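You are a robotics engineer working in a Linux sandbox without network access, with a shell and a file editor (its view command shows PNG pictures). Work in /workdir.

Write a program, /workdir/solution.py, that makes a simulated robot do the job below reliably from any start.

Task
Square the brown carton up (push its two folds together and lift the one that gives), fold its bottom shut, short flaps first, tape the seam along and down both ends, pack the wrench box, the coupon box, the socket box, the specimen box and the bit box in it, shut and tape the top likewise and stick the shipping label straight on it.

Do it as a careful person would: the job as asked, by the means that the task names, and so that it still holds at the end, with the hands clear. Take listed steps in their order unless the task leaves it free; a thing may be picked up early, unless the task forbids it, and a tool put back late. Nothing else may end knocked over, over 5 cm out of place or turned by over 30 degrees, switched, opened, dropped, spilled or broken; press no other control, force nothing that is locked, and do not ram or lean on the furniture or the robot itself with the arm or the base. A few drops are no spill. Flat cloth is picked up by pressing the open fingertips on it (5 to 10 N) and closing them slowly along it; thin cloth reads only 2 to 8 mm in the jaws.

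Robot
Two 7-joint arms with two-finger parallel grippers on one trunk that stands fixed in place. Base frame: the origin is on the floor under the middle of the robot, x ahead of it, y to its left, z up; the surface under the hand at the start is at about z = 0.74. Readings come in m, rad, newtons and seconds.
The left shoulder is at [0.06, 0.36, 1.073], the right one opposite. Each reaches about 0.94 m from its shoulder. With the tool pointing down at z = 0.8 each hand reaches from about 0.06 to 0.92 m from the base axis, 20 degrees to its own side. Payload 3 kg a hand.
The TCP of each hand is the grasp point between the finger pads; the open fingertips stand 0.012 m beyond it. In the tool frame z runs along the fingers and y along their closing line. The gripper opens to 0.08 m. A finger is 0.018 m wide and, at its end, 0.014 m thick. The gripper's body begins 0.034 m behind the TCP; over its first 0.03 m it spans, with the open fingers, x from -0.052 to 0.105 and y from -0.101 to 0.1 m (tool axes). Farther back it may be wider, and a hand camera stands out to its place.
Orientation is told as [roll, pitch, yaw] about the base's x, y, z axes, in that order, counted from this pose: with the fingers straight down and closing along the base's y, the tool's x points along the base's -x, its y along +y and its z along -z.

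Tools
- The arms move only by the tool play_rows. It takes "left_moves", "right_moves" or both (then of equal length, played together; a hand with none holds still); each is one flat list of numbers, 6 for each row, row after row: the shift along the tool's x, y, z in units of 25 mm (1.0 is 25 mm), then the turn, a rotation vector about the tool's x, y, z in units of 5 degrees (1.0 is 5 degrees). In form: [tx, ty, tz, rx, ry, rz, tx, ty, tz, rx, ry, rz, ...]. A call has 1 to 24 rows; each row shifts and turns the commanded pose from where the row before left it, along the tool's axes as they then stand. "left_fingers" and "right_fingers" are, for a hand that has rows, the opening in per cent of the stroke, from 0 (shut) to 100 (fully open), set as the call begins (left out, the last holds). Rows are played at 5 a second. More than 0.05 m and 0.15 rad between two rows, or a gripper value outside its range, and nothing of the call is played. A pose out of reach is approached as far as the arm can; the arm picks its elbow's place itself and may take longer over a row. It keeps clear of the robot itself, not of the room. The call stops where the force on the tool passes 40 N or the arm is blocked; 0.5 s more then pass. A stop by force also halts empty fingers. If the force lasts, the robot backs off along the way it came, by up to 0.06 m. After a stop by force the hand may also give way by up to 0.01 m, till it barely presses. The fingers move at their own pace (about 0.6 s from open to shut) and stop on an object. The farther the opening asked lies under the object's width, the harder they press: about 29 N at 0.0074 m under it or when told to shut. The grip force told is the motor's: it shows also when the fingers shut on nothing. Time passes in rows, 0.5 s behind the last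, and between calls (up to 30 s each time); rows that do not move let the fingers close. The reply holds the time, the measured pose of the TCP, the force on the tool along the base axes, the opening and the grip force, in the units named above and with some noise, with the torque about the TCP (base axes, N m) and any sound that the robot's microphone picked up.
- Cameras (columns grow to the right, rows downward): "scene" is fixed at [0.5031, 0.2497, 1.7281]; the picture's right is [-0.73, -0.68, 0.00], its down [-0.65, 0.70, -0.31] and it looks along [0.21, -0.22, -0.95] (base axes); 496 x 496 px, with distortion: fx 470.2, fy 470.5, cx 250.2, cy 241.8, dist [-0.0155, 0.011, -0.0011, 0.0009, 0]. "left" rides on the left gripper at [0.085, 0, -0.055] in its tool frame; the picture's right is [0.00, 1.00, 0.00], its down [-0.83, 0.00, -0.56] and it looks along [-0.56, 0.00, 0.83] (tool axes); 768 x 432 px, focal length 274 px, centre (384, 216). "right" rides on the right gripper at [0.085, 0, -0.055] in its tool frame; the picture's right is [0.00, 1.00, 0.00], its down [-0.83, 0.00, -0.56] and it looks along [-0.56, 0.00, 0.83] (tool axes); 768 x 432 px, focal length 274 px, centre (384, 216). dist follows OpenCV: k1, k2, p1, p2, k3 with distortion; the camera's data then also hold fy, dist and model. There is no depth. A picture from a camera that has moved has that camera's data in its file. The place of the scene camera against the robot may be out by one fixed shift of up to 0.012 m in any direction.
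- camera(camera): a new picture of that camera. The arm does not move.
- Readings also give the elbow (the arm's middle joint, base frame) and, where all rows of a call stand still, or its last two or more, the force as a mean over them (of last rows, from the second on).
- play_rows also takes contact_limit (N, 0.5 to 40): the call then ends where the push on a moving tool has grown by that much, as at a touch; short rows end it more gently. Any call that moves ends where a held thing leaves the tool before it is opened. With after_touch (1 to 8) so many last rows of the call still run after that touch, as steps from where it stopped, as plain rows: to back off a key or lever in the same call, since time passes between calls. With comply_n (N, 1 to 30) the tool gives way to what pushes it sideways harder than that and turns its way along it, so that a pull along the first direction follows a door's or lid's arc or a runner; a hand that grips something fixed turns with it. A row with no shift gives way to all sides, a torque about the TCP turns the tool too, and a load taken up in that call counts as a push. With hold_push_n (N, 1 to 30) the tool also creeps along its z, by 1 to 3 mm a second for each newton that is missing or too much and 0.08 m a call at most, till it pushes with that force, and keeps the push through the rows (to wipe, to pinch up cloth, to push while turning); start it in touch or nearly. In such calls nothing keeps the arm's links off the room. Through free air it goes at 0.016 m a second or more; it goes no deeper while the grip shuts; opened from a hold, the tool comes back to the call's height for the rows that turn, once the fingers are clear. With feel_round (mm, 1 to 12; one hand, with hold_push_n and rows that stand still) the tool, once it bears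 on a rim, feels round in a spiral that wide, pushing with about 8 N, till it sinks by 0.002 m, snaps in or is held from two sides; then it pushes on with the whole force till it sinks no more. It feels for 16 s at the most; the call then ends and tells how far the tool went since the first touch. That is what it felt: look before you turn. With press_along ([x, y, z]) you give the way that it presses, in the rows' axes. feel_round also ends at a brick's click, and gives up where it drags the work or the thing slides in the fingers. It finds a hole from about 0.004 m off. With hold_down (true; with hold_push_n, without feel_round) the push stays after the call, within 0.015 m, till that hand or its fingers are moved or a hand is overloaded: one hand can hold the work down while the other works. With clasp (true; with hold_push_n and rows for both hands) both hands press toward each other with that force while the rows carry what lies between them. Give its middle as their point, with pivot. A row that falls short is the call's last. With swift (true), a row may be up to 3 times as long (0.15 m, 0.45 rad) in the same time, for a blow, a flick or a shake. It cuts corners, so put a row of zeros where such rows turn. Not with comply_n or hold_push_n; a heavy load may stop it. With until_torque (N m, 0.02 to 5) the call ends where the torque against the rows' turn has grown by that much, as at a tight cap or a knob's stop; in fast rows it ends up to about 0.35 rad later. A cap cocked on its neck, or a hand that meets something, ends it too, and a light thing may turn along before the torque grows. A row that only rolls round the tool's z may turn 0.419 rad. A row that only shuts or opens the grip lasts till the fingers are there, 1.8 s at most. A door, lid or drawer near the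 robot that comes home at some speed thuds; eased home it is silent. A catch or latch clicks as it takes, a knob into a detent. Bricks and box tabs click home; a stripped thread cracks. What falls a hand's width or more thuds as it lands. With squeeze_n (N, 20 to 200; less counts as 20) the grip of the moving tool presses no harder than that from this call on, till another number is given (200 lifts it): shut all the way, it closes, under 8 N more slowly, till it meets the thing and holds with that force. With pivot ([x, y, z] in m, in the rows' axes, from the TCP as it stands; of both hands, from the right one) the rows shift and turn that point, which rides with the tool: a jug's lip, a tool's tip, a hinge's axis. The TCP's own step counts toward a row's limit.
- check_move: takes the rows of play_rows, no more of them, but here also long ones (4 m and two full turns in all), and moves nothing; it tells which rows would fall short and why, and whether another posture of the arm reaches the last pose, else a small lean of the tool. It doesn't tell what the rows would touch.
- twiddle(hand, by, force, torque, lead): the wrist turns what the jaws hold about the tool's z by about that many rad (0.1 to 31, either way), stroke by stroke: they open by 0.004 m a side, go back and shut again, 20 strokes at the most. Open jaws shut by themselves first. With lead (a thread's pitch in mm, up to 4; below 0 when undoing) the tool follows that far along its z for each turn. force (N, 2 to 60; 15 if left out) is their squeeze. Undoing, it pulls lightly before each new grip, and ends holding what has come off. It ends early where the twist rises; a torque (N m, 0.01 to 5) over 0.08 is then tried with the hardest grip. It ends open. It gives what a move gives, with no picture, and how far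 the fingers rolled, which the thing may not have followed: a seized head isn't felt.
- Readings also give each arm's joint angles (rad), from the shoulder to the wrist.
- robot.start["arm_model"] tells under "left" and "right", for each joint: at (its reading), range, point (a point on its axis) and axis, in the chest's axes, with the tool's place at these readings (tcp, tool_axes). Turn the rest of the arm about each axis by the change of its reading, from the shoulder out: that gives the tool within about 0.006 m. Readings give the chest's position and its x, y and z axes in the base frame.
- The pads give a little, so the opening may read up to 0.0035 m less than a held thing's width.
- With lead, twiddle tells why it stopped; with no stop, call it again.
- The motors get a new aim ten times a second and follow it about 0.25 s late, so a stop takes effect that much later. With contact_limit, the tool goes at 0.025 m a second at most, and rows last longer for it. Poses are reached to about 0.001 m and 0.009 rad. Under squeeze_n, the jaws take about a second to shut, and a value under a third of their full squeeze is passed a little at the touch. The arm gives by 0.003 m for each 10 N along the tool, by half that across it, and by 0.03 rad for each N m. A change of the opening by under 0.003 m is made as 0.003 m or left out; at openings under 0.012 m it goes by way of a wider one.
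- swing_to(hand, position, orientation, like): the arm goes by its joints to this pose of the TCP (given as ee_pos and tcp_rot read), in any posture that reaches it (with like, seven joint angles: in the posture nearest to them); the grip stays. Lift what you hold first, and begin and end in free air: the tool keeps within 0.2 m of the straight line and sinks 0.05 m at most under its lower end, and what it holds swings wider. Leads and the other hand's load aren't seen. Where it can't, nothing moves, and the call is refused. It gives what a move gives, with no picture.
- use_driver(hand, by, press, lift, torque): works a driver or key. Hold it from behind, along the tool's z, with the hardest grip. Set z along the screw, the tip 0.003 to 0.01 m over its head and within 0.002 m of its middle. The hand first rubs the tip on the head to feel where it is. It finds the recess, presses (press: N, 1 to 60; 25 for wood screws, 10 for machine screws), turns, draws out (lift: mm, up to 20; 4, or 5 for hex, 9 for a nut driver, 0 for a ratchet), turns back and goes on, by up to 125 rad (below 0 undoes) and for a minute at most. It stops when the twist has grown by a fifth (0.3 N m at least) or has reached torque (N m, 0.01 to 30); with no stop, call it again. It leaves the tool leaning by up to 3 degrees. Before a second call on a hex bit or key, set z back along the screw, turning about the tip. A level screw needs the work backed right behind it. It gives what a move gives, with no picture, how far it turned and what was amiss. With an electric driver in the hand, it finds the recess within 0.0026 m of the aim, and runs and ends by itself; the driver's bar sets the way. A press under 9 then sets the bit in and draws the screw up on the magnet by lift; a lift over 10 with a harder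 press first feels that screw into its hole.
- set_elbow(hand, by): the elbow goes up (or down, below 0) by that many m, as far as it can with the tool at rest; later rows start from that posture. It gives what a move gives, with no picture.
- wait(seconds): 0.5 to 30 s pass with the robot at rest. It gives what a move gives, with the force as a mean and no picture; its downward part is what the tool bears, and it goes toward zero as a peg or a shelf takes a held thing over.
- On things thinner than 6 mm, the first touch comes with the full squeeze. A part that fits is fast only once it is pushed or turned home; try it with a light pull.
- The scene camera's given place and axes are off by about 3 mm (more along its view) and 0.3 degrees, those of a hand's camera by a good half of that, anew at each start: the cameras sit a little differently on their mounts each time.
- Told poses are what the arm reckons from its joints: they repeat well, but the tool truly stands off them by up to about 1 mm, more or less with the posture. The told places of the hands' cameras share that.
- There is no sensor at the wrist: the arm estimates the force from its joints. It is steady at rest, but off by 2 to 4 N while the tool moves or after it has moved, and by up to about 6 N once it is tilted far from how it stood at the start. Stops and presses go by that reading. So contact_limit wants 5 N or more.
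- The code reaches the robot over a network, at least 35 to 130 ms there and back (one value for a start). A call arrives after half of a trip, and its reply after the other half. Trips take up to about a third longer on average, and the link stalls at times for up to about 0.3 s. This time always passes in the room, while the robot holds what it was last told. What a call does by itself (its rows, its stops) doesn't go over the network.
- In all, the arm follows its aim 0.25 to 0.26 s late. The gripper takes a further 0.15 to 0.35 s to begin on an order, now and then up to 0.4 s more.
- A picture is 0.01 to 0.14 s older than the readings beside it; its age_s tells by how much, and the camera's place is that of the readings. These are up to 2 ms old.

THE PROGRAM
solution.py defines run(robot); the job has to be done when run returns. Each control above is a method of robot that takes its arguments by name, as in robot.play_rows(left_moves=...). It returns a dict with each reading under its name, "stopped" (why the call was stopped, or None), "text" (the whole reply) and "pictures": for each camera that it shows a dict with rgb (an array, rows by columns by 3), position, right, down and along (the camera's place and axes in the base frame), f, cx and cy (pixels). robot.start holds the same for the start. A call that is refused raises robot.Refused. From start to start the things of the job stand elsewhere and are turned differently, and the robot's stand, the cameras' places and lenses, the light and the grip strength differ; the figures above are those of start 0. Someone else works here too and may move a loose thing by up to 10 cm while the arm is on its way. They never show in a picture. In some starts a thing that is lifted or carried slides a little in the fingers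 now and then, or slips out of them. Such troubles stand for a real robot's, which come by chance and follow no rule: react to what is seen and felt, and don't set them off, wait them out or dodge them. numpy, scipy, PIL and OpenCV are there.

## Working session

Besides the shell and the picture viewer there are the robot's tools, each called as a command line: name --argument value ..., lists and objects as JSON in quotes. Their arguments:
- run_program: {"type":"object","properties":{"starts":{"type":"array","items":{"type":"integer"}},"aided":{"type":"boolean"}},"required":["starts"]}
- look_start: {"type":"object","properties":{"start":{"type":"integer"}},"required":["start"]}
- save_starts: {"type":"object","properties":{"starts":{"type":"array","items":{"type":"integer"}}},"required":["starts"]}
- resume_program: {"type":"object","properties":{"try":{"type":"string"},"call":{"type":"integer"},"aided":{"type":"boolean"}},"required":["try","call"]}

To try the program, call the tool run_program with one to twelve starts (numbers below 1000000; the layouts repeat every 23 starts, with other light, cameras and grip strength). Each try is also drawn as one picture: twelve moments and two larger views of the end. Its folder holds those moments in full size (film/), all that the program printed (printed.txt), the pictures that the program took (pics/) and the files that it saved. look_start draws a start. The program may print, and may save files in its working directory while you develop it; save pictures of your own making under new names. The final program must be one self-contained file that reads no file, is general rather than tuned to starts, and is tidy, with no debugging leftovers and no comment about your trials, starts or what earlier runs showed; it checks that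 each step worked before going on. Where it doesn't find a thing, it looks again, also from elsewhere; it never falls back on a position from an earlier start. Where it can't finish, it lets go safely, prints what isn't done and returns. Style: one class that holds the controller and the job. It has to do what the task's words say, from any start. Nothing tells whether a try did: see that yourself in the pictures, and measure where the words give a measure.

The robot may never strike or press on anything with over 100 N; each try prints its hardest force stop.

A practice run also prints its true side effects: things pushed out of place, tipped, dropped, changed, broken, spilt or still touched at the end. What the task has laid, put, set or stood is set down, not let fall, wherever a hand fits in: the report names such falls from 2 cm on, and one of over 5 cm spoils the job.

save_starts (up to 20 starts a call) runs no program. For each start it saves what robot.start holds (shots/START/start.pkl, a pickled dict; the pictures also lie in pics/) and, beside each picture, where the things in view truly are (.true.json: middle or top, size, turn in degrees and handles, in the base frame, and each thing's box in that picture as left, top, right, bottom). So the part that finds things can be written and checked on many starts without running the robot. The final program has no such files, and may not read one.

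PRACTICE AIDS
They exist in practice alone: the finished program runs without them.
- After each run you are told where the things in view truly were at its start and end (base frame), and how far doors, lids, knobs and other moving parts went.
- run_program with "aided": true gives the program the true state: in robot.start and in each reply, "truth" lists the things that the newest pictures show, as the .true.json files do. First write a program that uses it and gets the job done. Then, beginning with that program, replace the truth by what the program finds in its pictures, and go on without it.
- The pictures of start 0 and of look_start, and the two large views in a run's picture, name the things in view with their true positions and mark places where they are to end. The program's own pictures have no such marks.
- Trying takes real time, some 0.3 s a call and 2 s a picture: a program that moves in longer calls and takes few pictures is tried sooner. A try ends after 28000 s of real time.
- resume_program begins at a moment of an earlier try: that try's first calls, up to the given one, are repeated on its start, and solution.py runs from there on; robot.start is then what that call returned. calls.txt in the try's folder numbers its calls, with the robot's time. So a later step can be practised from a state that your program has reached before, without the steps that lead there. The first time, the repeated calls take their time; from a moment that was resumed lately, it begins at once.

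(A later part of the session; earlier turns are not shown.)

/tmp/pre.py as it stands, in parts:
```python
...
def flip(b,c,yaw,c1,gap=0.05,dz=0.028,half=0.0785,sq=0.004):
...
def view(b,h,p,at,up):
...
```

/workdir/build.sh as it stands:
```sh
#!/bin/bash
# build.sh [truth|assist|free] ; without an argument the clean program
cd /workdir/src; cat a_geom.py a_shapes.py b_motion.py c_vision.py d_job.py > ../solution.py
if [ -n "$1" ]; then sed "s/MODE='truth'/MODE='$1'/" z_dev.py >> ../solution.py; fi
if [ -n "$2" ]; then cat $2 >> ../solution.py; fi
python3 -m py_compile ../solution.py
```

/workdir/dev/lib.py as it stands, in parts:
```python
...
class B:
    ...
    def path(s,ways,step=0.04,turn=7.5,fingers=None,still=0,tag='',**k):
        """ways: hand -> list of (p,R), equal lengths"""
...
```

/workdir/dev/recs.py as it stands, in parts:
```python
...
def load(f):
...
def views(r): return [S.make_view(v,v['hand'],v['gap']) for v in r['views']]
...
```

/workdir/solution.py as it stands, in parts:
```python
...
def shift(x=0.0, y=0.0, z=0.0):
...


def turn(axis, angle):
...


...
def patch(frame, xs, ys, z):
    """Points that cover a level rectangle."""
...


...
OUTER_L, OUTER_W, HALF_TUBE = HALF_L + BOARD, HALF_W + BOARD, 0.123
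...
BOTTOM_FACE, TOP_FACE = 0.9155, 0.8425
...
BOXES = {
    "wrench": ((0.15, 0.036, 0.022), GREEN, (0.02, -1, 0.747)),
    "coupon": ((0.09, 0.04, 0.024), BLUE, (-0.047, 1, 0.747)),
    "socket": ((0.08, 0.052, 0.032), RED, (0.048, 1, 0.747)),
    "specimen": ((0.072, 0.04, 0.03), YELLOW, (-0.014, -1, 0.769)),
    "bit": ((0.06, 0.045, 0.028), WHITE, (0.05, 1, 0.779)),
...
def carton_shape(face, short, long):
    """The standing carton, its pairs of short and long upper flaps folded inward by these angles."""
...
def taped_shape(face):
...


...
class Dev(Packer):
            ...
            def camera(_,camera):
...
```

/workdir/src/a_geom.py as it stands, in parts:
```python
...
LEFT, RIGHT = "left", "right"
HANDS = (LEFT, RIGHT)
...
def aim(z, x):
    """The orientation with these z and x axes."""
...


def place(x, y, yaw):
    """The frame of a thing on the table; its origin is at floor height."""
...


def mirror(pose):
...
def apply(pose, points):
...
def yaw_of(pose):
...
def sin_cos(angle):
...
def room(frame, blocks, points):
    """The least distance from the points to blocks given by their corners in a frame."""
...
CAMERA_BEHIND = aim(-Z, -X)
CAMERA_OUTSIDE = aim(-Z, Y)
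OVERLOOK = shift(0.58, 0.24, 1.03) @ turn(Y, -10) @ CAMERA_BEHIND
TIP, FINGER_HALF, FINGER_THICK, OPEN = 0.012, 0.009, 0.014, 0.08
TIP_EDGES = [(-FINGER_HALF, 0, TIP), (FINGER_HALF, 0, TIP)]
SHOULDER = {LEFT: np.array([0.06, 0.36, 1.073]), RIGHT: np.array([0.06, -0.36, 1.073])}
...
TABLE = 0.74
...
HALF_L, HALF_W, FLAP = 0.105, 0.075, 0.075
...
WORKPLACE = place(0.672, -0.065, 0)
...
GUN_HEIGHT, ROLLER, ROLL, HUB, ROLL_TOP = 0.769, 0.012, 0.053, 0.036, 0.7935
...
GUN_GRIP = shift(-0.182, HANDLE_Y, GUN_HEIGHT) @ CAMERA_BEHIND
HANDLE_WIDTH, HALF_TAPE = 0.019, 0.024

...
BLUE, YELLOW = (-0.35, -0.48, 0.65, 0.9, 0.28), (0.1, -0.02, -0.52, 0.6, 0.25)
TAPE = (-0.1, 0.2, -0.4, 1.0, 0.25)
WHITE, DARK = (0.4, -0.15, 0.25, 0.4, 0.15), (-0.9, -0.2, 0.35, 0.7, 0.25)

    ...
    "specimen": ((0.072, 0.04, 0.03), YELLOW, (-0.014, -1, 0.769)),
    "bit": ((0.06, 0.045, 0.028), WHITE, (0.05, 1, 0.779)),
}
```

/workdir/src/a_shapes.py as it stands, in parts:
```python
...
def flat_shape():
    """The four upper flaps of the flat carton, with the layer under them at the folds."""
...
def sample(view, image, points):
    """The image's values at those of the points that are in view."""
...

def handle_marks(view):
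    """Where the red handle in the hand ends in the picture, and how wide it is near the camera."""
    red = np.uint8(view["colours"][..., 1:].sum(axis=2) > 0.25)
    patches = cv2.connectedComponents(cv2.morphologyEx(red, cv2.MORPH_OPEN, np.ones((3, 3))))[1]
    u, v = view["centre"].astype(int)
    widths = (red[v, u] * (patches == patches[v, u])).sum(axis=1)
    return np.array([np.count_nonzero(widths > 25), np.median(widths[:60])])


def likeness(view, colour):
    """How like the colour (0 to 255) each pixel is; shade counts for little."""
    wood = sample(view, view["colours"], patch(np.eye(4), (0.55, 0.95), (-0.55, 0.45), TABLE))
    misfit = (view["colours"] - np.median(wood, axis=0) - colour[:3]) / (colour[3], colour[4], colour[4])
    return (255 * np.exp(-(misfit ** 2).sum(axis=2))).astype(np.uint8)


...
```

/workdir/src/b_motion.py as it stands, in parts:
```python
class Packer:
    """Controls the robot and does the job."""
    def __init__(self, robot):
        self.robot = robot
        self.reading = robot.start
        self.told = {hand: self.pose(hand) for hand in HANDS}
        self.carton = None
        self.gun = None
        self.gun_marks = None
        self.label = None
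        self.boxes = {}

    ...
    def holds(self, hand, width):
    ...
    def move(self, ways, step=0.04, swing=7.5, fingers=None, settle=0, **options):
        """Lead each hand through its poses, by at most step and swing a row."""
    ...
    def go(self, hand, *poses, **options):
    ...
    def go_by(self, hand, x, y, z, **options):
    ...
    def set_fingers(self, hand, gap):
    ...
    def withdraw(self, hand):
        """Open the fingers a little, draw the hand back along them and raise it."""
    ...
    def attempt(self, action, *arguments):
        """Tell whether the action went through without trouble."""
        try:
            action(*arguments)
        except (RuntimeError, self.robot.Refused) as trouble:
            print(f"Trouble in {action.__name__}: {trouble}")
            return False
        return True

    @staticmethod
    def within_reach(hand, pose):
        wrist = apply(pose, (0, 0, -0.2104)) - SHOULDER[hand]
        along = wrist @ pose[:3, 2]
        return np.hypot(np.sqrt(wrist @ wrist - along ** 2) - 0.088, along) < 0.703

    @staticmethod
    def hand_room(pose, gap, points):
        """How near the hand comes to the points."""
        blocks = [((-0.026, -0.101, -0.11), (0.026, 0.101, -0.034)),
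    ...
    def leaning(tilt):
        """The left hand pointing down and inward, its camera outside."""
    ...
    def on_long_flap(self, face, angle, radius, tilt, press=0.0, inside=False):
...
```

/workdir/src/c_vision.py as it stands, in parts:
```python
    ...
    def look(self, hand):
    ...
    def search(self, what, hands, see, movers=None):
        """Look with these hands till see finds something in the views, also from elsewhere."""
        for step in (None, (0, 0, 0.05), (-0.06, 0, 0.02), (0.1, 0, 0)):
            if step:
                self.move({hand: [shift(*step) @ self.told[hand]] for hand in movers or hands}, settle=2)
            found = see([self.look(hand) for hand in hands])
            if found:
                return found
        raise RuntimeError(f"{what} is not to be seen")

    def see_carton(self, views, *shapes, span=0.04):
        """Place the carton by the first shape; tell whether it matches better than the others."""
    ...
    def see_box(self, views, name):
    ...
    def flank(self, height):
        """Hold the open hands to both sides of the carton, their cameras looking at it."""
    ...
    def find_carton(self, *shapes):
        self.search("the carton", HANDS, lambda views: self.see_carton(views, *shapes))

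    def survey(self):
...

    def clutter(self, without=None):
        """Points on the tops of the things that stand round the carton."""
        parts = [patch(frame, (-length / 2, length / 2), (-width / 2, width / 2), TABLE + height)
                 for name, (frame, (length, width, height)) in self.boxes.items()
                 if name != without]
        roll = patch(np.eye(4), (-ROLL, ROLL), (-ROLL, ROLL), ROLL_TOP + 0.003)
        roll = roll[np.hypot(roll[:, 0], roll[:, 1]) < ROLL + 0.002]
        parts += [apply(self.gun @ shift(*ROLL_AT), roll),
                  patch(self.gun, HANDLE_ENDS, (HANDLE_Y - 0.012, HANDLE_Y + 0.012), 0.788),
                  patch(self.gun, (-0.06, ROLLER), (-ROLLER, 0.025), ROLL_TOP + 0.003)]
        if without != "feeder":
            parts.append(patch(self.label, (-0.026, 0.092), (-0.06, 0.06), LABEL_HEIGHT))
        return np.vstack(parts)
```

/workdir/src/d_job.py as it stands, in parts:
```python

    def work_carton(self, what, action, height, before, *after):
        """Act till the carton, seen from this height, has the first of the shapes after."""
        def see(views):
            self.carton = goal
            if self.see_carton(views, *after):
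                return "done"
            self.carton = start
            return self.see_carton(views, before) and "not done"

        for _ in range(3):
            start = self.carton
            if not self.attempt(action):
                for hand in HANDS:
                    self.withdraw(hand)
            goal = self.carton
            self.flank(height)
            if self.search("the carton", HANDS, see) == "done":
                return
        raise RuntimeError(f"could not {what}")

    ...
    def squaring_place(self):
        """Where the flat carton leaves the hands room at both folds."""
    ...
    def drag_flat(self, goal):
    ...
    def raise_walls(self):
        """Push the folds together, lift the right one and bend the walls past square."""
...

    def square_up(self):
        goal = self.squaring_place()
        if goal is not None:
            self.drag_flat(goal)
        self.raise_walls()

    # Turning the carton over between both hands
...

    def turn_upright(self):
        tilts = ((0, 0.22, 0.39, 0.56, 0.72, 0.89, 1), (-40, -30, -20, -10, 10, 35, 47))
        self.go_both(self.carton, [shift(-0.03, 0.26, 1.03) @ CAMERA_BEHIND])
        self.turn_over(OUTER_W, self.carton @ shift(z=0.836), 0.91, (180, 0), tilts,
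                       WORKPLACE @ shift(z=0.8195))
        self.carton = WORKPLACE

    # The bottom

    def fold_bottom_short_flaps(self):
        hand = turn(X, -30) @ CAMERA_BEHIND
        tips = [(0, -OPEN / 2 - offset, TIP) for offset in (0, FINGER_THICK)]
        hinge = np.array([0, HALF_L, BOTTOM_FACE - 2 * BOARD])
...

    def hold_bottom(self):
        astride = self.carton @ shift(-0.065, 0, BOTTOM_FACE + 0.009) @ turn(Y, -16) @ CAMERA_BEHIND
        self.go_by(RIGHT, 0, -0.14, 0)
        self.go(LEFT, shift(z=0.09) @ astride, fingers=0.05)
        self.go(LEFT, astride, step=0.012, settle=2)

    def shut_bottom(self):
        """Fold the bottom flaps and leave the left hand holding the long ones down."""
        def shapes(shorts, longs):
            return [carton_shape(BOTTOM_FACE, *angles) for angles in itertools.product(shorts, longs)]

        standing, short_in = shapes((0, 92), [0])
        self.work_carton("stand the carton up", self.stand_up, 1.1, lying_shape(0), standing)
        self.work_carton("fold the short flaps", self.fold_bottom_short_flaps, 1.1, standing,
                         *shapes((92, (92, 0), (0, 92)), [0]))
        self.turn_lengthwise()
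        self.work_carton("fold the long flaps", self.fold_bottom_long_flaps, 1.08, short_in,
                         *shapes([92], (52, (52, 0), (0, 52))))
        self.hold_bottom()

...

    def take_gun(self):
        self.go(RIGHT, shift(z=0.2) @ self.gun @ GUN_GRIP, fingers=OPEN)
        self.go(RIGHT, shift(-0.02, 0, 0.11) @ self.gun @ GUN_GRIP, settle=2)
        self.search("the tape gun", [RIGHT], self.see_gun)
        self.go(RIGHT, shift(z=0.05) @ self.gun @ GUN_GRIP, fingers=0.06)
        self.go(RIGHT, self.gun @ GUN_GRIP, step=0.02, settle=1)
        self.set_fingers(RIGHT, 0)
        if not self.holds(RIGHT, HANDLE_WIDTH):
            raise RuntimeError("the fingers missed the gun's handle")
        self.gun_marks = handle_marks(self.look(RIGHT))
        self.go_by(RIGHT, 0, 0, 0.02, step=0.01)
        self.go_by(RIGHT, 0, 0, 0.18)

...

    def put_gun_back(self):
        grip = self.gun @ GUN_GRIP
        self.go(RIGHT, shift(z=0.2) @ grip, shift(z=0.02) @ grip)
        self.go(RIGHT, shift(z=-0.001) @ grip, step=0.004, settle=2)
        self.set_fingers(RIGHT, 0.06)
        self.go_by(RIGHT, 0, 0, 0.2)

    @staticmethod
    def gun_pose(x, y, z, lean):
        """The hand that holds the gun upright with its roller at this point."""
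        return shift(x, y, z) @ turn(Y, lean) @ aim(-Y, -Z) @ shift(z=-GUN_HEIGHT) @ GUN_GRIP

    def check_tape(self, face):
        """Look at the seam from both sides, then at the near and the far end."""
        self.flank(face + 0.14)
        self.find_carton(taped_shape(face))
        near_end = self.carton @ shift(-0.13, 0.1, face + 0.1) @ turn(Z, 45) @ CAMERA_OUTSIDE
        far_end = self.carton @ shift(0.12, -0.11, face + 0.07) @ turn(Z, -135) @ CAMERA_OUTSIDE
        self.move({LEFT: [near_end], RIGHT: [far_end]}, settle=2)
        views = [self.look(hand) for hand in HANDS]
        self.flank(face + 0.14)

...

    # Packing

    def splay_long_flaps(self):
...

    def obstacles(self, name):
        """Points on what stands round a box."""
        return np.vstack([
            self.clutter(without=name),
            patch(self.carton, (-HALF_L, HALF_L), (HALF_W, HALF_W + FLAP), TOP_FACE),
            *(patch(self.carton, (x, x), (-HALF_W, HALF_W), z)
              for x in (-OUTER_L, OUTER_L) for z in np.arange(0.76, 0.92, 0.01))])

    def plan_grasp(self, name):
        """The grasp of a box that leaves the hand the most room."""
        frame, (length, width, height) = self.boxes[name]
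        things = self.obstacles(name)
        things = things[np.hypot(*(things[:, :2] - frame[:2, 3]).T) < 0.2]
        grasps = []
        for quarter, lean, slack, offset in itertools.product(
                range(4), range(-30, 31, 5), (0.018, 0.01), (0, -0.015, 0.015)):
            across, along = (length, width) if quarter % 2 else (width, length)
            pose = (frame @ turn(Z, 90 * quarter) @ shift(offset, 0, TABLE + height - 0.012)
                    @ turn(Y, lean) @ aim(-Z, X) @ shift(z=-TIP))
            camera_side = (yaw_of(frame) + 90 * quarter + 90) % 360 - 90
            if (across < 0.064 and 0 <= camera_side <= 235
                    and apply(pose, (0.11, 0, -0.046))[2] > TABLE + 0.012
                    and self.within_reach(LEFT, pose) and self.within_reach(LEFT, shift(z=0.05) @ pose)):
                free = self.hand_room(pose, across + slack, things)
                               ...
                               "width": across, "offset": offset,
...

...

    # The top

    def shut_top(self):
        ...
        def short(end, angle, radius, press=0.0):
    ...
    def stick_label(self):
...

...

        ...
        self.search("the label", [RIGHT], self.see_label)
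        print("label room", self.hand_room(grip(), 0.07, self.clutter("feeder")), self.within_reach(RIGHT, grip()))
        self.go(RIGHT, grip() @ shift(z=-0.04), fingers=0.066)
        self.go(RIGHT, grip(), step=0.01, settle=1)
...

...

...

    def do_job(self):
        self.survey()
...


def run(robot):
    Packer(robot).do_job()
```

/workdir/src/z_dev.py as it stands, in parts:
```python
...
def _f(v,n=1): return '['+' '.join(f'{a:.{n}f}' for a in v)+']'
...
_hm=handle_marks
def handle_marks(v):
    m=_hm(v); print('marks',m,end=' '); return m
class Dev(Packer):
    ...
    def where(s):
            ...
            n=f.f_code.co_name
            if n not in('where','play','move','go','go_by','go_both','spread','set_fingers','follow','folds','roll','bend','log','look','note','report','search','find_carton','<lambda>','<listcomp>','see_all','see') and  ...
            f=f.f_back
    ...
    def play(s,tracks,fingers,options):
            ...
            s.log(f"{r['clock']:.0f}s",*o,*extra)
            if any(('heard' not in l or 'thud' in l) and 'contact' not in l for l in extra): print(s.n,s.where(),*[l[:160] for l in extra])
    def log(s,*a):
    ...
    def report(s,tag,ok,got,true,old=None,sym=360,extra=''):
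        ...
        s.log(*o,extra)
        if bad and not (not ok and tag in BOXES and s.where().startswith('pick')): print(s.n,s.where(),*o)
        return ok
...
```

View /workdir/tmp/m.png

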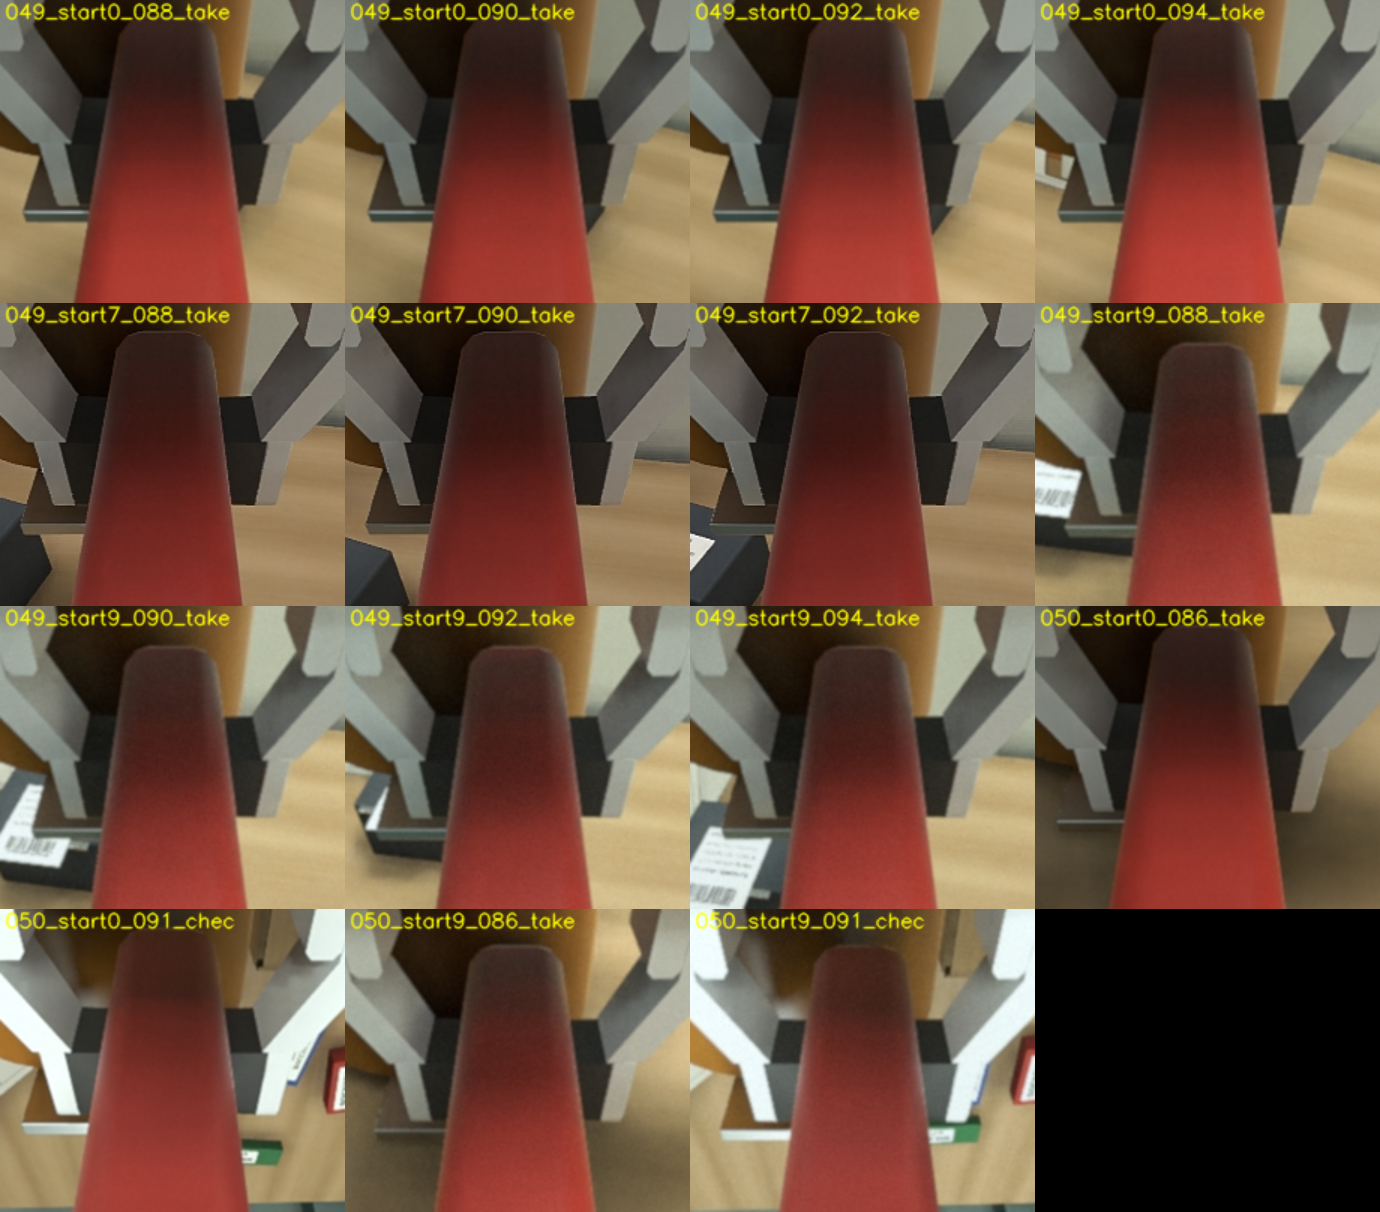

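```bash
cd /workdir && cat > tmp/h2.py <<'E'
import sys,glob; sys.path.insert(0,'/workdir/dev')
from recs import *
for d in sorted(glob.glob('runs/049*')+glob.glob('runs/05*')):
    for f in sorted(glob.glob(d+'/look*gun*.pkl')):
        r=load(f)
        if r['views'][0]['gap']>0.03: continue
        v=views(r)[0]; u=384
        strip=v['colours'][-75:-1,u-14:u+15].mean(axis=1)
        g=np.linalg.norm((strip[2:]-strip[:-2])*(0.5,1,1),axis=1)
        e=v['edges'][0][-74:-2,u-14:u+15].mean(axis=1)
        o=np.argsort(-g); sec=[i for i in o if abs(i-o[0])>4][0]
        o2=np.argsort(-e); sec2=[i for i in o2 if abs(i-o2[0])>5][0]
        print(f[5:15]+f[20:29],o[0],f'{g[o[0]]:.3f} {g[sec]:.3f}',o2[0],f'{e[o2[0]]:.0f} {e[sec2]:.0f}',S._hm(v))
E
python3 tmp/h2.py
```

```text
049_start0_088_take 63 0.231 0.032 63 85 30 [391.  171.5]
049_start0_090_take 63 0.233 0.035 63 86 40 [390. 171.]
049_start0_092_take 63 0.233 0.034 63 85 15 [392. 173.]
049_start0_094_take 63 0.240 0.038 63 86 46 [390.  171.5]
049_start7_088_take 55 0.289 0.028 55 77 16 [402. 173.]
049_start7_090_take 55 0.289 0.024 55 78 29 [400.  173.5]
049_start7_092_take 55 0.294 0.028 54 74 23 [402. 174.]
049_start9_088_take 47 0.225 0.037 47 94 25 [384. 156.]
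049_start9_090_take 47 0.228 0.039 47 92 26 [381. 156.]
049_start9_092_take 47 0.233 0.036 47 91 22 [385. 157.]
049_start9_094_take 47 0.221 0.038 47 93 16 [382.  152.5]
050_start0_086_take 61 0.289 0.035 61 98 44 [389. 173.]
050_start0_091_chec 59 0.163 0.044 61 105 93 [401. 177.]
050_start9_086_take 50 0.312 0.042 50 100 32 [379. 159.]
050_start9_091_chec 48 0.158 0.029 48 82 25 [395. 160.]
```

```bash
cd /workdir && python3 - <<'E'
import re
p='src/a_shapes.py'; s=open(p).read()
old=s[s.index('def handle_marks(view):'):s.index('def likeness(view, colour):')]
new='''def handle_marks(view):
    """The pixel row where the red handle in the hand ends, and its width near the camera."""
    u = int(view["centre"][0])
    strip = view["colours"][-75:, u - 14:u + 15].mean(axis=1) * (0.5, 1, 1)
    end = np.linalg.norm(strip[2:] - strip[:-2], axis=1).argmax()
    red = view["colours"][10:60, u - 130:u + 130, 1:].sum(axis=2) > 0.25
    return np.array([end, np.median(red.sum(axis=1))])


'''
s=s.replace(old,new); open(p,'w').write(s)
p='src/d_job.py'; s=open(p).read()
s=s.replace('''            if (across < 0.064 and 0 <= camera_side <= 235
''','''            if (across < 0.064 and 0 <= camera_side <= 235
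                    and 0.012 < abs(BOXES[name][2][0]) - offset < 0.051
''')
open(p,'w').write(s)
E
./build.sh dev && python3 tmp/h2.py | cut -c1-19,48- | tr '\n' ';'; echo; python3 tmp/g1.py; cat > tmp/t1.py <<'E'
import sys,glob; sys.path.insert(0,'/workdir/dev')
from recs import *
from solution import *
for d in sorted(glob.glob('runs/05*')):
    fs=sorted(glob.glob(d+'/look*check_tape*.pkl'))
    for k in range(0,len(fs)-3,4):
        rs=[load(f) for f in fs[k:k+4]]; vs=[views(r)[0] for r in rs]; C=rs[3]['carton']; face=BOTTOM_FACE if k==0 else TOP_FACE
        def tint(v,fr,ys):
            c=sample(v,v['colours'],patch(fr,(-0.006,0.006),ys,0))
            return np.median(c@(0,1,-1)) if len(c) else np.nan
        o=[]
        for x in (-0.09,-0.045,0,0.045,0.09):
            fr=C@shift(x,0,face)
            o.append([tint(vs[0],fr,(0.004,0.014))-tint(vs[0],fr,(0.04,0.06)),tint(vs[1],fr,(-0.014,-0.004))-tint(vs[1],fr,(-0.06,-0.04))])
        print(d,np.round(np.array(o).T,2).tolist())
        for v,yaw in ((vs[2],180),(vs[3],0)):
            o=[]
            for z in (0.01,0.02,0.03,0.04,0.05,0.06,0.07):
                fr=C@turn(Z,yaw)@shift(OUTER_L,0,face-z)@turn(Y,90)
                o.append(tint(v,fr,(-0.012,0.012))-tint(v,fr,(-0.06,-0.04)))
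            print('  end',yaw,np.round(o,2).tolist())
E
python3 tmp/t1.py
```

```text
049_start0_088_take3. 169.];049_start0_090_take3. 169.];049_start0_092_take3. 171.];049_start0_094_take3. 170.];049_start7_088_take5.  171.5];049_start7_090_take5. 172.];049_start7_092_take5. 172.];049_start9_088_take7. 154.];049_start9_090_take7. 152.];049_start9_092_take7. 155.];049_start9_094_take7. 150.];050_start0_086_take1. 171.];050_start0_091_chec59.  175.5];050_start9_086_take50. 157.];050_start9_091_chec8.  159.5];
0 | wre f26 dip0 o0 s18 y174 | cou f-0 dip0 o0 s18 y77 | soc f44 dip0 o0 s18 y99 | spe f41 dip0 o0 s18 y98 | bit f18 dip6 o0 s18 y174 | 0.2s
1 | wre f32 dip0 o0 s18 y174 | cou f9 dip0 o0 s10 y96 | soc f42 dip0 o0 s18 y120 | spe f32 dip0 o0 s18 y87 | bit f7 dip10 o0 s18 y160 | 0.2s
2 | wre f26 dip0 o0 s18 y178 | cou f8 dip0 o15 s10 y95 | soc f25 dip0 o0 s18 y74 | spe f36 dip0 o0 s18 y76 | bit f75 dip10 o0 s18 y12 | 0.2s
3 | wre f9 dip13 o0 s18 y1 | cou f0 dip0 o0 s18 y103 | soc f43 dip0 o0 s18 y93 | spe f20 dip0 o0 s18 y90 | bit f30 dip10 o0 s18 y4 | 0.2s
4 | wre f34 dip0 o0 s18 y29 | cou f13 dip0 o0 s18 y81 | soc f31 dip0 o0 s18 y88 | spe f8 dip4 o-15 s18 y84 | bit f24 dip10 o0 s18 y126 | 0.2s
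5 | wre f23 dip0 o0 s18 y161 | cou f1 dip0 o0 s18 y99 | soc f47 dip0 o0 s18 y95 | spe f14 dip0 o0 s18 y87 | bit f37 dip4 o0 s18 y165 | 0.2s
runs/050_start0 [[0.4, 0.42, 0.42, 0.35, 0.37], [0.65, 0.63, 0.57, 0.54, 0.52]]
  end 180 [0.4, 0.37, 0.34, 0.27, 0.01, -0.01, -0.01]
  end 0 [0.27, 0.29, 0.34, 0.38, 0.37, 0.21, 0.0]Traceback (most recent call last):
  File "/workdir/tmp/g1.py", line 10, in <module>
    g=s.plan_grasp(n); o.append(f"{n[:3]} f{g['free']*1e3:.0f} dip{g['dip']*1e3:.0f} o{g['offset']*1e3:.0f} s{(g['opening']-g['width'])*1e3:.0f} y{yaw_of(g['pose']):.0f}"); del s.boxes[n]
  File "/workdir/solution.py", line 966, in plan_grasp
    raise RuntimeError(f"the {name} box is out of reach")
RuntimeError: the bit box is out of reach
```

```bash
cd /workdir && cp -r src tmp/src_050 && python3 - <<'E'
p='src/a_geom.py'; s=open(p).read()
s=s.replace('WHITE, (0.05, 1, 0.779))','WHITE, (0.035, 1, 0.779))')
s=s.replace('TAPE = (-0.1, 0.2, -0.4, 1.0, 0.25)\n','')
s=s.replace('''OVERLOOK = shift(0.58, 0.24, 1.03) @ turn(Y, -10) @ CAMERA_BEHIND
''','''OVERLOOK = shift(0.58, 0.24, 1.03) @ turn(Y, -10) @ CAMERA_BEHIND
BESIDE = shift(0.68, 0.21) @ CAMERA_OUTSIDE
''')
open(p,'w').write(s)

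p='src/c_vision.py'; s=open(p).read()
s=s.replace('''                self.move({hand: [shift(*step) @ self.told[hand]] for hand in movers or hands}, settle=2)
''','''                self.move({hand: [self.reachable(hand, shift(*step) @ self.told[hand])]
                           for hand in movers or hands}, settle=2)
''')
s=s.replace('def clutter(self, without=None):','def clutter(self, *without):').replace('if name != without]','if name not in without]').replace('if without != "feeder":','if "feeder" not in without:')
open(p,'w').write(s)

p='src/b_motion.py'; s=open(p).read()
s=s.replace('''    @staticmethod
    def hand_room(''','''    def reachable(self, hand, pose):
        """The pose, drawn toward the shoulder as far as the arm needs."""
        inward = SHOULDER[hand] - pose[:3, 3]
        for _ in range(30):
            if not self.within_reach(hand, pose):
                pose = shift(*0.01 * inward[:2]) @ pose
        return pose

    @staticmethod
    def hand_room(''')
open(p,'w').write(s)

p='src/d_job.py'; s=open(p).read()
old=s[s.index('    def obstacles(self, name):'):s.index('    # The top\n')]
new='''    def obstacles(self, *without):
        """Points on what stands round the boxes."""
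        return np.vstack([
            self.clutter(*without),
            patch(self.carton, (-HALF_L, HALF_L), (HALF_W, HALF_W + FLAP), TOP_FACE),
            *(patch(self.carton, (x, x), (-HALF_W, HALF_W), z)
              for x in (-OUTER_L, OUTER_L) for z in np.arange(0.76, 0.92, 0.01))])

    def plan_grasp(self, name, *ignored):
        """The grasp of a box that leaves the hand the most room, here and in the carton."""
        frame, (length, width, height) = self.boxes[name]
        things = self.obstacles(name, *ignored)
        things = things[np.hypot(*(things[:, :2] - frame[:2, 3]).T) < 0.2]
        grasps = []
        for quarter, lean, slack, offset in itertools.product(
                range(4), range(-30, 31, 5), (0.018, 0.01), (0, -0.015, 0.015)):
            across, along = (length, width) if quarter % 2 else (width, length)
            pose = (frame @ turn(Z, 90 * quarter) @ shift(offset, 0, TABLE + height - 0.012)
                    @ turn(Y, lean) @ aim(-Z, X) @ shift(z=-TIP))
            camera_side = (yaw_of(frame) + 90 * quarter + 90) % 360 - 90
            if (across < 0.064 and 0 <= camera_side <= 235
                    and 0.012 < abs(BOXES[name][2][0]) - offset < 0.051
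                    and apply(pose, (0.11, 0, -0.046))[2] > TABLE + 0.012
                    and self.within_reach(LEFT, shift(z=0.05) @ pose)
                    and self.within_reach(LEFT, pose)):
                free = self.hand_room(pose, across + slack, things)
                merit = min(free, 0.008) + 0.3 * slack - 0.0001 * abs(lean) - 0.2 * abs(offset)
                dip = (along / 2 + abs(offset)) * sin_cos(abs(lean))[0]
                grasps.append({"merit": merit, "free": free, "pose": pose, "width": across,
                               "opening": across + slack, "offset": offset, "dip": dip})
        if not grasps:
            raise RuntimeError(f"the {name} box is out of reach")
        return max(grasps, key=lambda grasp: grasp["merit"])

    def find_box(self, name):
        """Place the named box and any other one that shows."""
        self.search(f"the {name} box", [LEFT], lambda views: {
            other: self.see_box(views, other) for other in list(self.boxes)}[name])

    def hover(self, name):
        pose = self.plan_grasp(name)["pose"]
        self.go(LEFT, *(self.reachable(LEFT, shift(z=z) @ pose) for z in (0.13, 0.1)),
                fingers=OPEN, settle=2)
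        self.find_box(name)

    def grip_box(self, name, grasp):
        self.go(LEFT, self.reachable(LEFT, shift(z=0.07) @ grasp["pose"]),
                shift(z=0.035) @ grasp["pose"], fingers=grasp["opening"], settle=2)
        self.go(LEFT, grasp["pose"], step=0.01, settle=1, contact_limit=10)
        self.set_fingers(LEFT, 0)
        if not self.holds(LEFT, grasp["width"]):
            raise RuntimeError(f"the fingers missed the {name} box")
        self.go_by(LEFT, 0, 0, 0.05, step=0.015)

    def set_box_down(self, grasp, pose):
        self.go(LEFT, shift(z=0.05) @ pose, shift(z=0.012) @ pose)
        self.go(LEFT, pose, step=0.004, settle=1)
        self.set_fingers(LEFT, grasp["opening"])
        self.go(LEFT, shift(z=0.05) @ pose, self.reachable(LEFT, shift(z=0.12) @ pose))

    def make_room(self, name):
        """Move the neighbour that is most in the way of a box to a free spot."""
        def gain(other):
            if other == name:
                return self.plan_grasp(name)["free"] + 0.002
            return min(self.plan_grasp(name, other)["free"], self.plan_grasp(other)["free"])

        neighbour = max(self.boxes, key=gain)
        if neighbour == name:
            return
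        self.hover(neighbour)
        grasp, things = self.plan_grasp(neighbour), self.obstacles(neighbour)
        frame, size = self.boxes[neighbour]
        block = [(np.negative(size) / 2, (size[0] / 2, size[1] / 2, 1))]
        steps = [shift(x - frame[0, 3], y - frame[1, 3])
                 for x in np.arange(0.63, 0.82, 0.02) for y in np.arange(0.22, 0.37, 0.02)]
        step = max(steps, key=lambda step: min(room(step @ frame, block, things),
                                               self.hand_room(step @ grasp["pose"], OPEN, things)))
        self.grip_box(neighbour, grasp)
        self.set_box_down(grasp, step @ grasp["pose"])
        self.boxes[neighbour] = step @ frame, size
        self.hover(name)

    def lower_into_carton(self, name, grasp):
        """Bring the box as far down as the hand fits in."""
        x, side, floor = BOXES[name][2]
        under = self.boxes[name][1][2] + grasp["dip"]
        y = side * (HALF_W - grasp["width"] / 2 - 0.028)
        spot = self.carton @ shift(x, y) @ aim(-Z, -np.sign(x) * X) @ shift(grasp["offset"])
        carry, release = max(0.9, 0.868 + under), max(0.807, floor + under + 0.003)
        self.go(LEFT, self.reachable(LEFT, shift(z=0.08) @ self.told[LEFT]), shift(z=carry) @ BESIDE,
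                shift(0, 0.21, carry) @ spot, shift(z=carry) @ spot, settle=1)
        self.go(LEFT, shift(z=release + 0.02) @ spot, step=0.025)
        self.go(LEFT, shift(z=release) @ spot, step=0.005, settle=1)
        if not self.holds(LEFT, grasp["width"]):
            raise RuntimeError(f"the {name} box is not in the fingers")

    def leave_carton(self):
        """Take the left hand up out of the carton and over to the boxes."""
        self.go_by(LEFT, 0, 0, max(0.92 - self.told[LEFT][2, 3], 0))
        self.go_by(LEFT, 0, max(0.16 - self.told[LEFT][1, 3], 0), 0)
        self.go(LEFT, shift(z=0.92) @ BESIDE)

    def pack_box(self, name):
        self.hover(name)
        if self.plan_grasp(name)["free"] < 0.003:
            self.make_room(name)
        grasp = self.plan_grasp(name)
        self.grip_box(name, grasp)
        if self.attempt(self.lower_into_carton, name, grasp):
            self.set_fingers(LEFT, grasp["width"] + 0.008)
            del self.boxes[name]
        elif self.holds(LEFT, grasp["width"]):
            self.leave_carton()
            self.set_box_down(grasp, grasp["pose"])

    def lies_in_carton(self, name):
        """Look down into the carton for the colour of a box."""
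        self.go(LEFT, shift(z=1.0) @ BESIDE, self.carton @ shift(0, -0.02, 1.0) @ self.leaning(-15),
                fingers=OPEN, settle=2)
        view = self.look(LEFT)
        inside = patch(self.carton, (-0.1, 0.1), (-0.07, 0.07), 0.78)
        self.go(LEFT, shift(z=1.0) @ BESIDE)
        return np.count_nonzero(sample(view, likeness(view, BOXES[name][1]), inside) > 90) > 10

    def pack(self):
        self.work_carton("spread the long flaps", self.splay_long_flaps, 1.03,
                         carton_shape(TOP_FACE, 0, 0),
                         *(carton_shape(TOP_FACE, 0, long) for long in (-86, (-86, 0), (0, -86))))
        self.go_by(RIGHT, -0.05, -0.16, 0)
        self.go_by(LEFT, 0, 0.12, -0.04)
        for name in BOXES:
            for _ in range(5):
                if not self.attempt(self.pack_box, name):
                    self.withdraw(LEFT)
                self.leave_carton()
                if name not in self.boxes:
                    break
                self.go(LEFT, OVERLOOK, fingers=OPEN, settle=2)
                if not self.attempt(self.find_box, name) and self.lies_in_carton(name):
                    del self.boxes[name]
                    break
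            else:
                raise RuntimeError(f"could not pack the {name} box")
        self.go_by(LEFT, 0, 0, 0.1)

'''
s=s.replace(old,new)

old=s[s.index('    def take_gun(self):'):s.index('    def put_gun_back(self):')]
new='''    def fetch_gun(self, face):
        """Take the gun and bring it over the carton's far end, checking that it sits as taken."""
        self.go(RIGHT, self.reachable(RIGHT, shift(z=0.2) @ self.gun @ GUN_GRIP), fingers=OPEN)
        self.go(RIGHT, self.reachable(RIGHT, shift(-0.02, 0, 0.11) @ self.gun @ GUN_GRIP), settle=2)
        self.search("the tape gun", [RIGHT], self.see_gun)
        self.go(RIGHT, shift(z=0.05) @ self.gun @ GUN_GRIP, fingers=0.06)
        self.go(RIGHT, self.gun @ GUN_GRIP, step=0.02, settle=1, contact_limit=10)
        self.set_fingers(RIGHT, 0)
        if not self.holds(RIGHT, HANDLE_WIDTH):
            raise RuntimeError("the fingers missed the gun's handle")
        self.has_gun = True
        marks = handle_marks(self.look(RIGHT))
        self.go_by(RIGHT, 0, 0, 0.02, step=0.01)
        self.go(RIGHT, self.reachable(RIGHT, shift(z=0.2) @ self.gun @ GUN_GRIP),
                self.gun_pose(0.66, -0.3, face + 0.06, 0),
                self.carton @ self.gun_pose(GUN_END - 0.03, -0.14, face + 0.05, 0),
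                self.carton @ self.gun_pose(GUN_END + 0.012, 0, face + 0.04, 0), settle=2)
        if np.any(np.abs(handle_marks(self.look(RIGHT)) - marks) > (6, 14)):
            raise RuntimeError("the gun has slid in the fingers")

'''
s=s.replace(old,new)
old=s[s.index('    def put_gun_back(self):'):s.index('    @staticmethod\n    def gun_pose')]
new='''    def put_gun_back(self):
        """Lay the gun where it was taken, or just take the hand away if it has none."""
        grip = self.gun @ GUN_GRIP
        above = self.reachable(RIGHT, shift(z=0.2) @ grip)
        had_gun, self.has_gun = self.has_gun, False
        if not had_gun:
            self.withdraw(RIGHT)
            return
        if self.told[RIGHT][1, 3] > -0.26:
            self.go_by(RIGHT, 0, 0, 0.02)
            self.go_by(RIGHT, 0, -0.2, 0.06)
            self.go(RIGHT, self.gun_pose(0.62, -0.3, 0.95, -10))
        self.go(RIGHT, above)
        if self.holds(RIGHT, HANDLE_WIDTH):
            self.go(RIGHT, shift(z=0.02) @ grip)
            self.go(RIGHT, shift(z=-0.001) @ grip, step=0.004, settle=2)
            self.set_fingers(RIGHT, 0.06)
            self.go(RIGHT, shift(z=0.05) @ grip, above)

'''
s=s.replace(old,new)
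old=s[s.index('    def check_tape(self, face):'):s.index('    # Packing\n')]
new='''    def is_taped(self, face):
        """Tell whether tape, more orange than the card, lies along the seam and down both ends."""
        def shows_tape(view, frame, side):
            tape, card = (sample(view, view["colours"], patch(frame, (-0.006, 0.006), ys, 0))
                          for ys in (np.sort([0.002 * side, 0.012 * side]),
                                     np.sort([0.04 * side, 0.06 * side])))
            tints = [np.median(colours @ (0, 1, -1)) for colours in (tape, card) if len(colours)]
            return len(tints) < 2 or tints[0] - tints[1] > 0.13

        self.flank(face + 0.14)
        views = self.find_carton(taped_shape(face))
        spots = [(view, shift(x, 0, face), side)
                 for view, side in zip(views, (1, -1)) for x in np.linspace(-0.09, 0.09, 5)]
        self.move({
            LEFT: [self.carton @ shift(-0.13, 0.1, face + 0.1) @ turn(Z, 45) @ CAMERA_OUTSIDE],
            RIGHT: [self.carton @ shift(0.12, -0.11, face + 0.07) @ turn(Z, -135) @ CAMERA_OUTSIDE],
        }, settle=2)
        for hand, yaw in ((LEFT, 180), (RIGHT, 0)):
            end = turn(Z, yaw) @ shift(OUTER_L, 0, face - 0.025) @ turn(Y, 90)
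            spots.append((self.look(hand), end, -1))
        self.flank(face + 0.14)
        return all(shows_tape(view, self.carton @ spot, side) for view, spot, side in spots)

    def roll_tape(self, face):
        """Roll tape up the far end, along the seam and down the near end, and tear it off."""
        def roll(points, step=0.006):
            self.go(RIGHT, *(self.carton @ self.gun_pose(x, 0, face + z, lean)
                             for x, z, lean in points), step=step, swing=3, settle=2)

        roll([(GUN_END + 0.012, -0.06, 0)], 0.025)
        roll([(GUN_END - 0.008, -0.06, 0)])
        edge = [(ROLLER - 0.006 + 0.004 * angle / 90, *sin_cos(angle)) for angle in (30, 60, 90)]
        roll([(GUN_END - 0.008, -0.005, 0)] + [(OUTER_L + r * cos, r * sin, 0) for r, sin, cos in edge]
             + [(OUTER_L - 0.06, ROLLER - 0.003, 0)])

        hold = self.carton @ self.on_long_flap(face, 90, 0.025, 45, 0.006)
        self.go_by(LEFT, 0, 0, 0.03)
        self.go(LEFT, self.carton @ shift(-0.06, 0.14, face + 0.08) @ turn(Z, 45) @ CAMERA_OUTSIDE)
        self.go(LEFT, shift(0, 0.03, 0.03) @ hold, shift(z=0.01) @ hold, fingers=OPEN)
        self.go(LEFT, hold, step=0.005, settle=1)

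        roll([(x, ROLLER - 0.003, lean) for x, lean in ((0, -5), (-0.055, -20), (-OUTER_L, -35))])
        edge = [(ROLLER - 0.002, *sin_cos(angle), -35 - angle / 3) for angle in (30, 60, 90)]
        roll([(-OUTER_L - r * sin, r * cos - 0.002, lean) for r, sin, cos, lean in edge]
             + [(0.001 - GUN_END, -0.012, -65), (0.003 - GUN_END, -0.02, -65),
                (0.003 - GUN_END, -0.065, -65)])
        roll([(-GUN_END - 0.012 * k, -0.065 + 0.002 * k, -65 + 5 * k) for k in range(1, 10)], 0.012)

    def tape_seam(self, face):
        """Tape the seam that the left hand holds shut; lay a second strip if the first falls short."""
        for strip in range(2):
            if strip:
                self.hold_shut(face)
            self.go(RIGHT, self.carton @ shift(0.04, -0.2, face + 0.1) @ mirror(CAMERA_OUTSIDE),
                    fingers=OPEN, settle=2)
            self.search("the carton held shut", HANDS, lambda views: self.see_carton(
                views, carton_shape(face, 90, 90), span=0.02), movers=[RIGHT])
            for _ in range(4):
                if self.attempt(self.fetch_gun, face):
                    break
                self.put_gun_back()
            else:
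                raise RuntimeError("could not take the tape gun")
            self.roll_tape(face)
            self.go_by(LEFT, 0, 0, 0.02)
            self.go_by(LEFT, 0, 0.1, 0.08)
            self.put_gun_back()
            if self.is_taped(face):
                return
        raise RuntimeError("the tape does not cover the seam and both ends")

'''
s=s.replace(old,new)
s=s.replace('''    def hold_bottom(self):
        astride = self.carton @ shift(-0.065, 0, BOTTOM_FACE + 0.009) @ turn(Y, -16) @ CAMERA_BEHIND
''','''    def hold_shut(self, face):
        """Press both long flaps down with the left hand astride the seam."""
        astride = self.carton @ shift(-0.065, 0, face + 0.009) @ turn(Y, -16) @ CAMERA_BEHIND
''').replace('self.hold_bottom()','self.hold_shut(BOTTOM_FACE)')
open(p,'w').write(s)

p='src/a_geom.py'; s=open(p).read()
s=s.replace('HANDLE_WIDTH, HALF_TAPE = 0.019, 0.024','HANDLE_WIDTH, HALF_TAPE, GUN_END = 0.019, 0.024, OUTER_L + ROLLER')
open(p,'w').write(s)
p='src/b_motion.py'; s=open(p).read()
s=s.replace('self.gun_marks = None','self.has_gun = False')
open(p,'w').write(s)
p='src/c_vision.py'; s=open(p).read()
s=s.replace('''        self.search("the carton", HANDS, lambda views: self.see_carton(views, *shapes))
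''','''        """Place the carton by the first shape, and return the views that showed it."""
        return self.search("the carton", HANDS, lambda views: self.see_carton(views, *shapes) and views)
''')
open(p,'w').write(s)
p='src/z_dev.py'; s=open(p).read()
s=s.replace("s.where().startswith('pick')","s.where().startswith(('hover','pack'))").replace("'find_carton',","'find_carton','find_box','<dictcomp>','flank',")
s=s.replace('''def run(robot):
    s=Dev''','''    def grip_box(s,name,g):
        print(f"{name[:3]} f{g['free']*1e3:.0f} dip{g['dip']*1e3:.0f} o{g['offset']*1e3:.0f} y{yaw_of(g['pose']):.0f}",end='; '); super().grip_box(name,g)
def run(robot):
    s=Dev''')
open(p,'w').write(s)
E
cat > tmp/g2.py <<'E'
import sys,time; sys.path.insert(0,'/workdir/dev'); sys.path.insert(0,'/workdir/tmp')
from recs import *
from solution import *
from tab import things
class R: start=pickle.load(open('/workdir/shots/9/start.pkl','rb'))
class P(Packer):
    def hover(s,n): pass
    def grip_box(s,n,g): print(f" [move {n} f{g['free']*1e3:.0f}",end='')
    def set_box_down(s,g,p): print(' to',p[:2,3].round(2),end=']')
for i in range(10):
    s=P(R); T=things(i); s.carton=WORKPLACE; s.gun=place(.89,-.5,10); s.label=place(.89,-.34,0); t0=time.time()
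    s.boxes={n:(place(*T[n+' box']['centre'][:2],T[n+' box']['yaw']),BOXES[n][0]) for n in BOXES}; print(i,end='')
    for n in BOXES:
        if s.plan_grasp(n)['free']<0.003: s.make_room(n)
        g=s.plan_grasp(n); print(f" | {n[:3]} f{g['free']*1e3:.0f} dip{g['dip']*1e3:.0f} o{g['offset']*1e3:.0f}",end=''); del s.boxes[n]
    print(f' {time.time()-t0:.1f}s')
E
./build.sh dev && python3 tmp/g2.py
```

```text
0 | wre f26 dip0 o0 [move socket f17 to [0.63 0.36]] | cou f17 dip0 o0 | soc f104 dip0 o0 | spe f41 dip0 o0 | bit f18 dip6 o0 0.9s
1 | wre f32 dip0 o0 | cou f9 dip0 o0 | soc f42 dip0 o0 | spe f32 dip0 o0 | bit f7 dip10 o0 0.4s
2 | wre f26 dip0 o0 | cou f8 dip0 o15 | soc f25 dip0 o0 | spe f36 dip0 o0 | bit f75 dip10 o0 0.4s
3 | wre f9 dip13 o0 [move socket f7 to [0.63 0.36]] | cou f7 dip8 o0 | soc finf dip0 o0 | spe f20 dip0 o0 | bit f30 dip10 o0 0.9s
4 | wre f34 dip0 o0 | cou f13 dip0 o0 | soc f31 dip0 o0 | spe f8 dip4 o-15 | bit f24 dip10 o0 0.4s
5 | wre f23 dip0 o0 [move specimen f9 to [0.81 0.36]] | cou f29 dip0 o0 | soc f86 dip0 o0 | spe f83 dip0 o0 | bit f37 dip4 o0 0.8s
6 | wre f31 dip0 o0 [move specimen f10 to [0.81 0.36]] | cou f22 dip0 o0 | soc f95 dip0 o0 | spe finf dip0 o0 | bit f-2 dip19 o-15 0.9s
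7 | wre f28 dip0 o0 | cou f8 dip12 o0 | soc f76 dip0 o0 | spe f30 dip0 o0 | bit f10 dip19 o-15 0.3s
8 | wre f19 dip0 o0 | cou f23 dip0 o0 | soc f72 dip0 o0 | spe f52 dip0 o0 | bit f5 dip10 o0 0.3s
9 | wre f14 dip0 o0 | cou f9 dip0 o0 | soc f56 dip0 o0 | spe f10 dip0 o0 | bit f38 dip6 o0 0.4s
```

```bash
cd /workdir && python3 - <<'E'
p='src/d_job.py'; s=open(p).read()
old=s[s.index('    def do_job(self):'):]
new='''    # The job

    def do_job(self):
        steps = [("find the things", self.survey),
                 ("square the carton up", self.square_up),
                 ("shut the bottom", self.shut_bottom),
                 ("tape the bottom", self.tape_seam, BOTTOM_FACE),
                 ("turn the carton upright", self.turn_upright),
                 ("pack the boxes", self.pack),
                 ("shut the top", self.shut_top),
                 ("tape the top", self.tape_seam, TOP_FACE),
                 ("stick the label on", self.stick_label)]
        for done, (_, *step) in enumerate(steps):
            if not self.attempt(*step):
                self.attempt(self.withdraw, LEFT)
                self.attempt(self.put_gun_back)
                print("Not done:", ", ".join(what for what, *_ in steps[done:]))
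                return
        print("The carton is packed, taped and labelled.")


def run(robot):
    Packer(robot).do_job()
'''
s=s.replace(old,new)
s=s.replace('''    def square_up(self):
        goal = self.squaring_place()
        if goal is not None:
            self.drag_flat(goal)
        self.raise_walls()
''','''    def open_tube(self):
        goal = self.squaring_place()
        if goal is not None:
            self.drag_flat(goal)
        self.raise_walls()

    def square_up(self):
        self.work_carton(self.open_tube, 1.05, flat_shape(), *map(lying_shape, (0, -12, 12)))
''')
s=s.replace('''    def turn_upright(self):
''','''    def flip(self):
''').replace('''        self.carton = WORKPLACE

    # The bottom''','''        self.carton = WORKPLACE

    def turn_upright(self):
        taped = taped_shape(BOTTOM_FACE)
        self.work_carton(self.flip, 1.05, taped, carton_shape(TOP_FACE, 0, 0), taped)

    # The bottom''')
s=s.replace('def work_carton(self, what, action,','def work_carton(self, action,').replace('''        raise RuntimeError(f"could not {what}")''','''        raise RuntimeError(f"{action.__name__} leaves the carton as it was")''')
for w in ("stand the carton up","fold the short flaps","fold the long flaps","spread the long flaps"): s=s.replace(f'self.work_carton("{w}", ','self.work_carton(')
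s=s.replace('''        grip = self.gun @ GUN_GRIP
        above = self.reachable(RIGHT, shift(z=0.2) @ grip)
        had_gun, self.has_gun = self.has_gun, False
        if not had_gun:
            self.withdraw(RIGHT)
            return
''','''        if not self.has_gun:
            self.withdraw(RIGHT)
            return
        self.has_gun = False
        grip = self.gun @ GUN_GRIP
        above = self.reachable(RIGHT, shift(z=0.2) @ grip)
''')
s=s.replace('''        print("label room", self.hand_room(grip(), 0.07, self.clutter("feeder")), self.within_reach(RIGHT, grip()))
''','')
open(p,'w').write(s)
p='src/z_dev.py'; s=open(p).read()
s=s[:s.index('def run(robot):')]+'''    def attempt(s,action,*a):
        def tapped(*a):
            try: action(*a)
            except Exception as e:
                import traceback; print('@',s.n,[f'{f.name}:{f.lineno}' for f in traceback.extract_tb(e.__traceback__)][1:4],end=' '); raise
        tapped.__name__=action.__name__
        return super().attempt(tapped,*a)
def run(robot):
    Dev(robot).do_job()
'''
s=s.replace("print('marks',m,end=' ')","print('m',_f(m,0),end=' ')").replace("print(s.n,s.where(),*[l[:160] for l in extra])","print(s.n,s.where(),*[l[:90] for l in extra])")
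open(p,'w').write(s)
E
./build.sh dev
```

```text
(no output)
```

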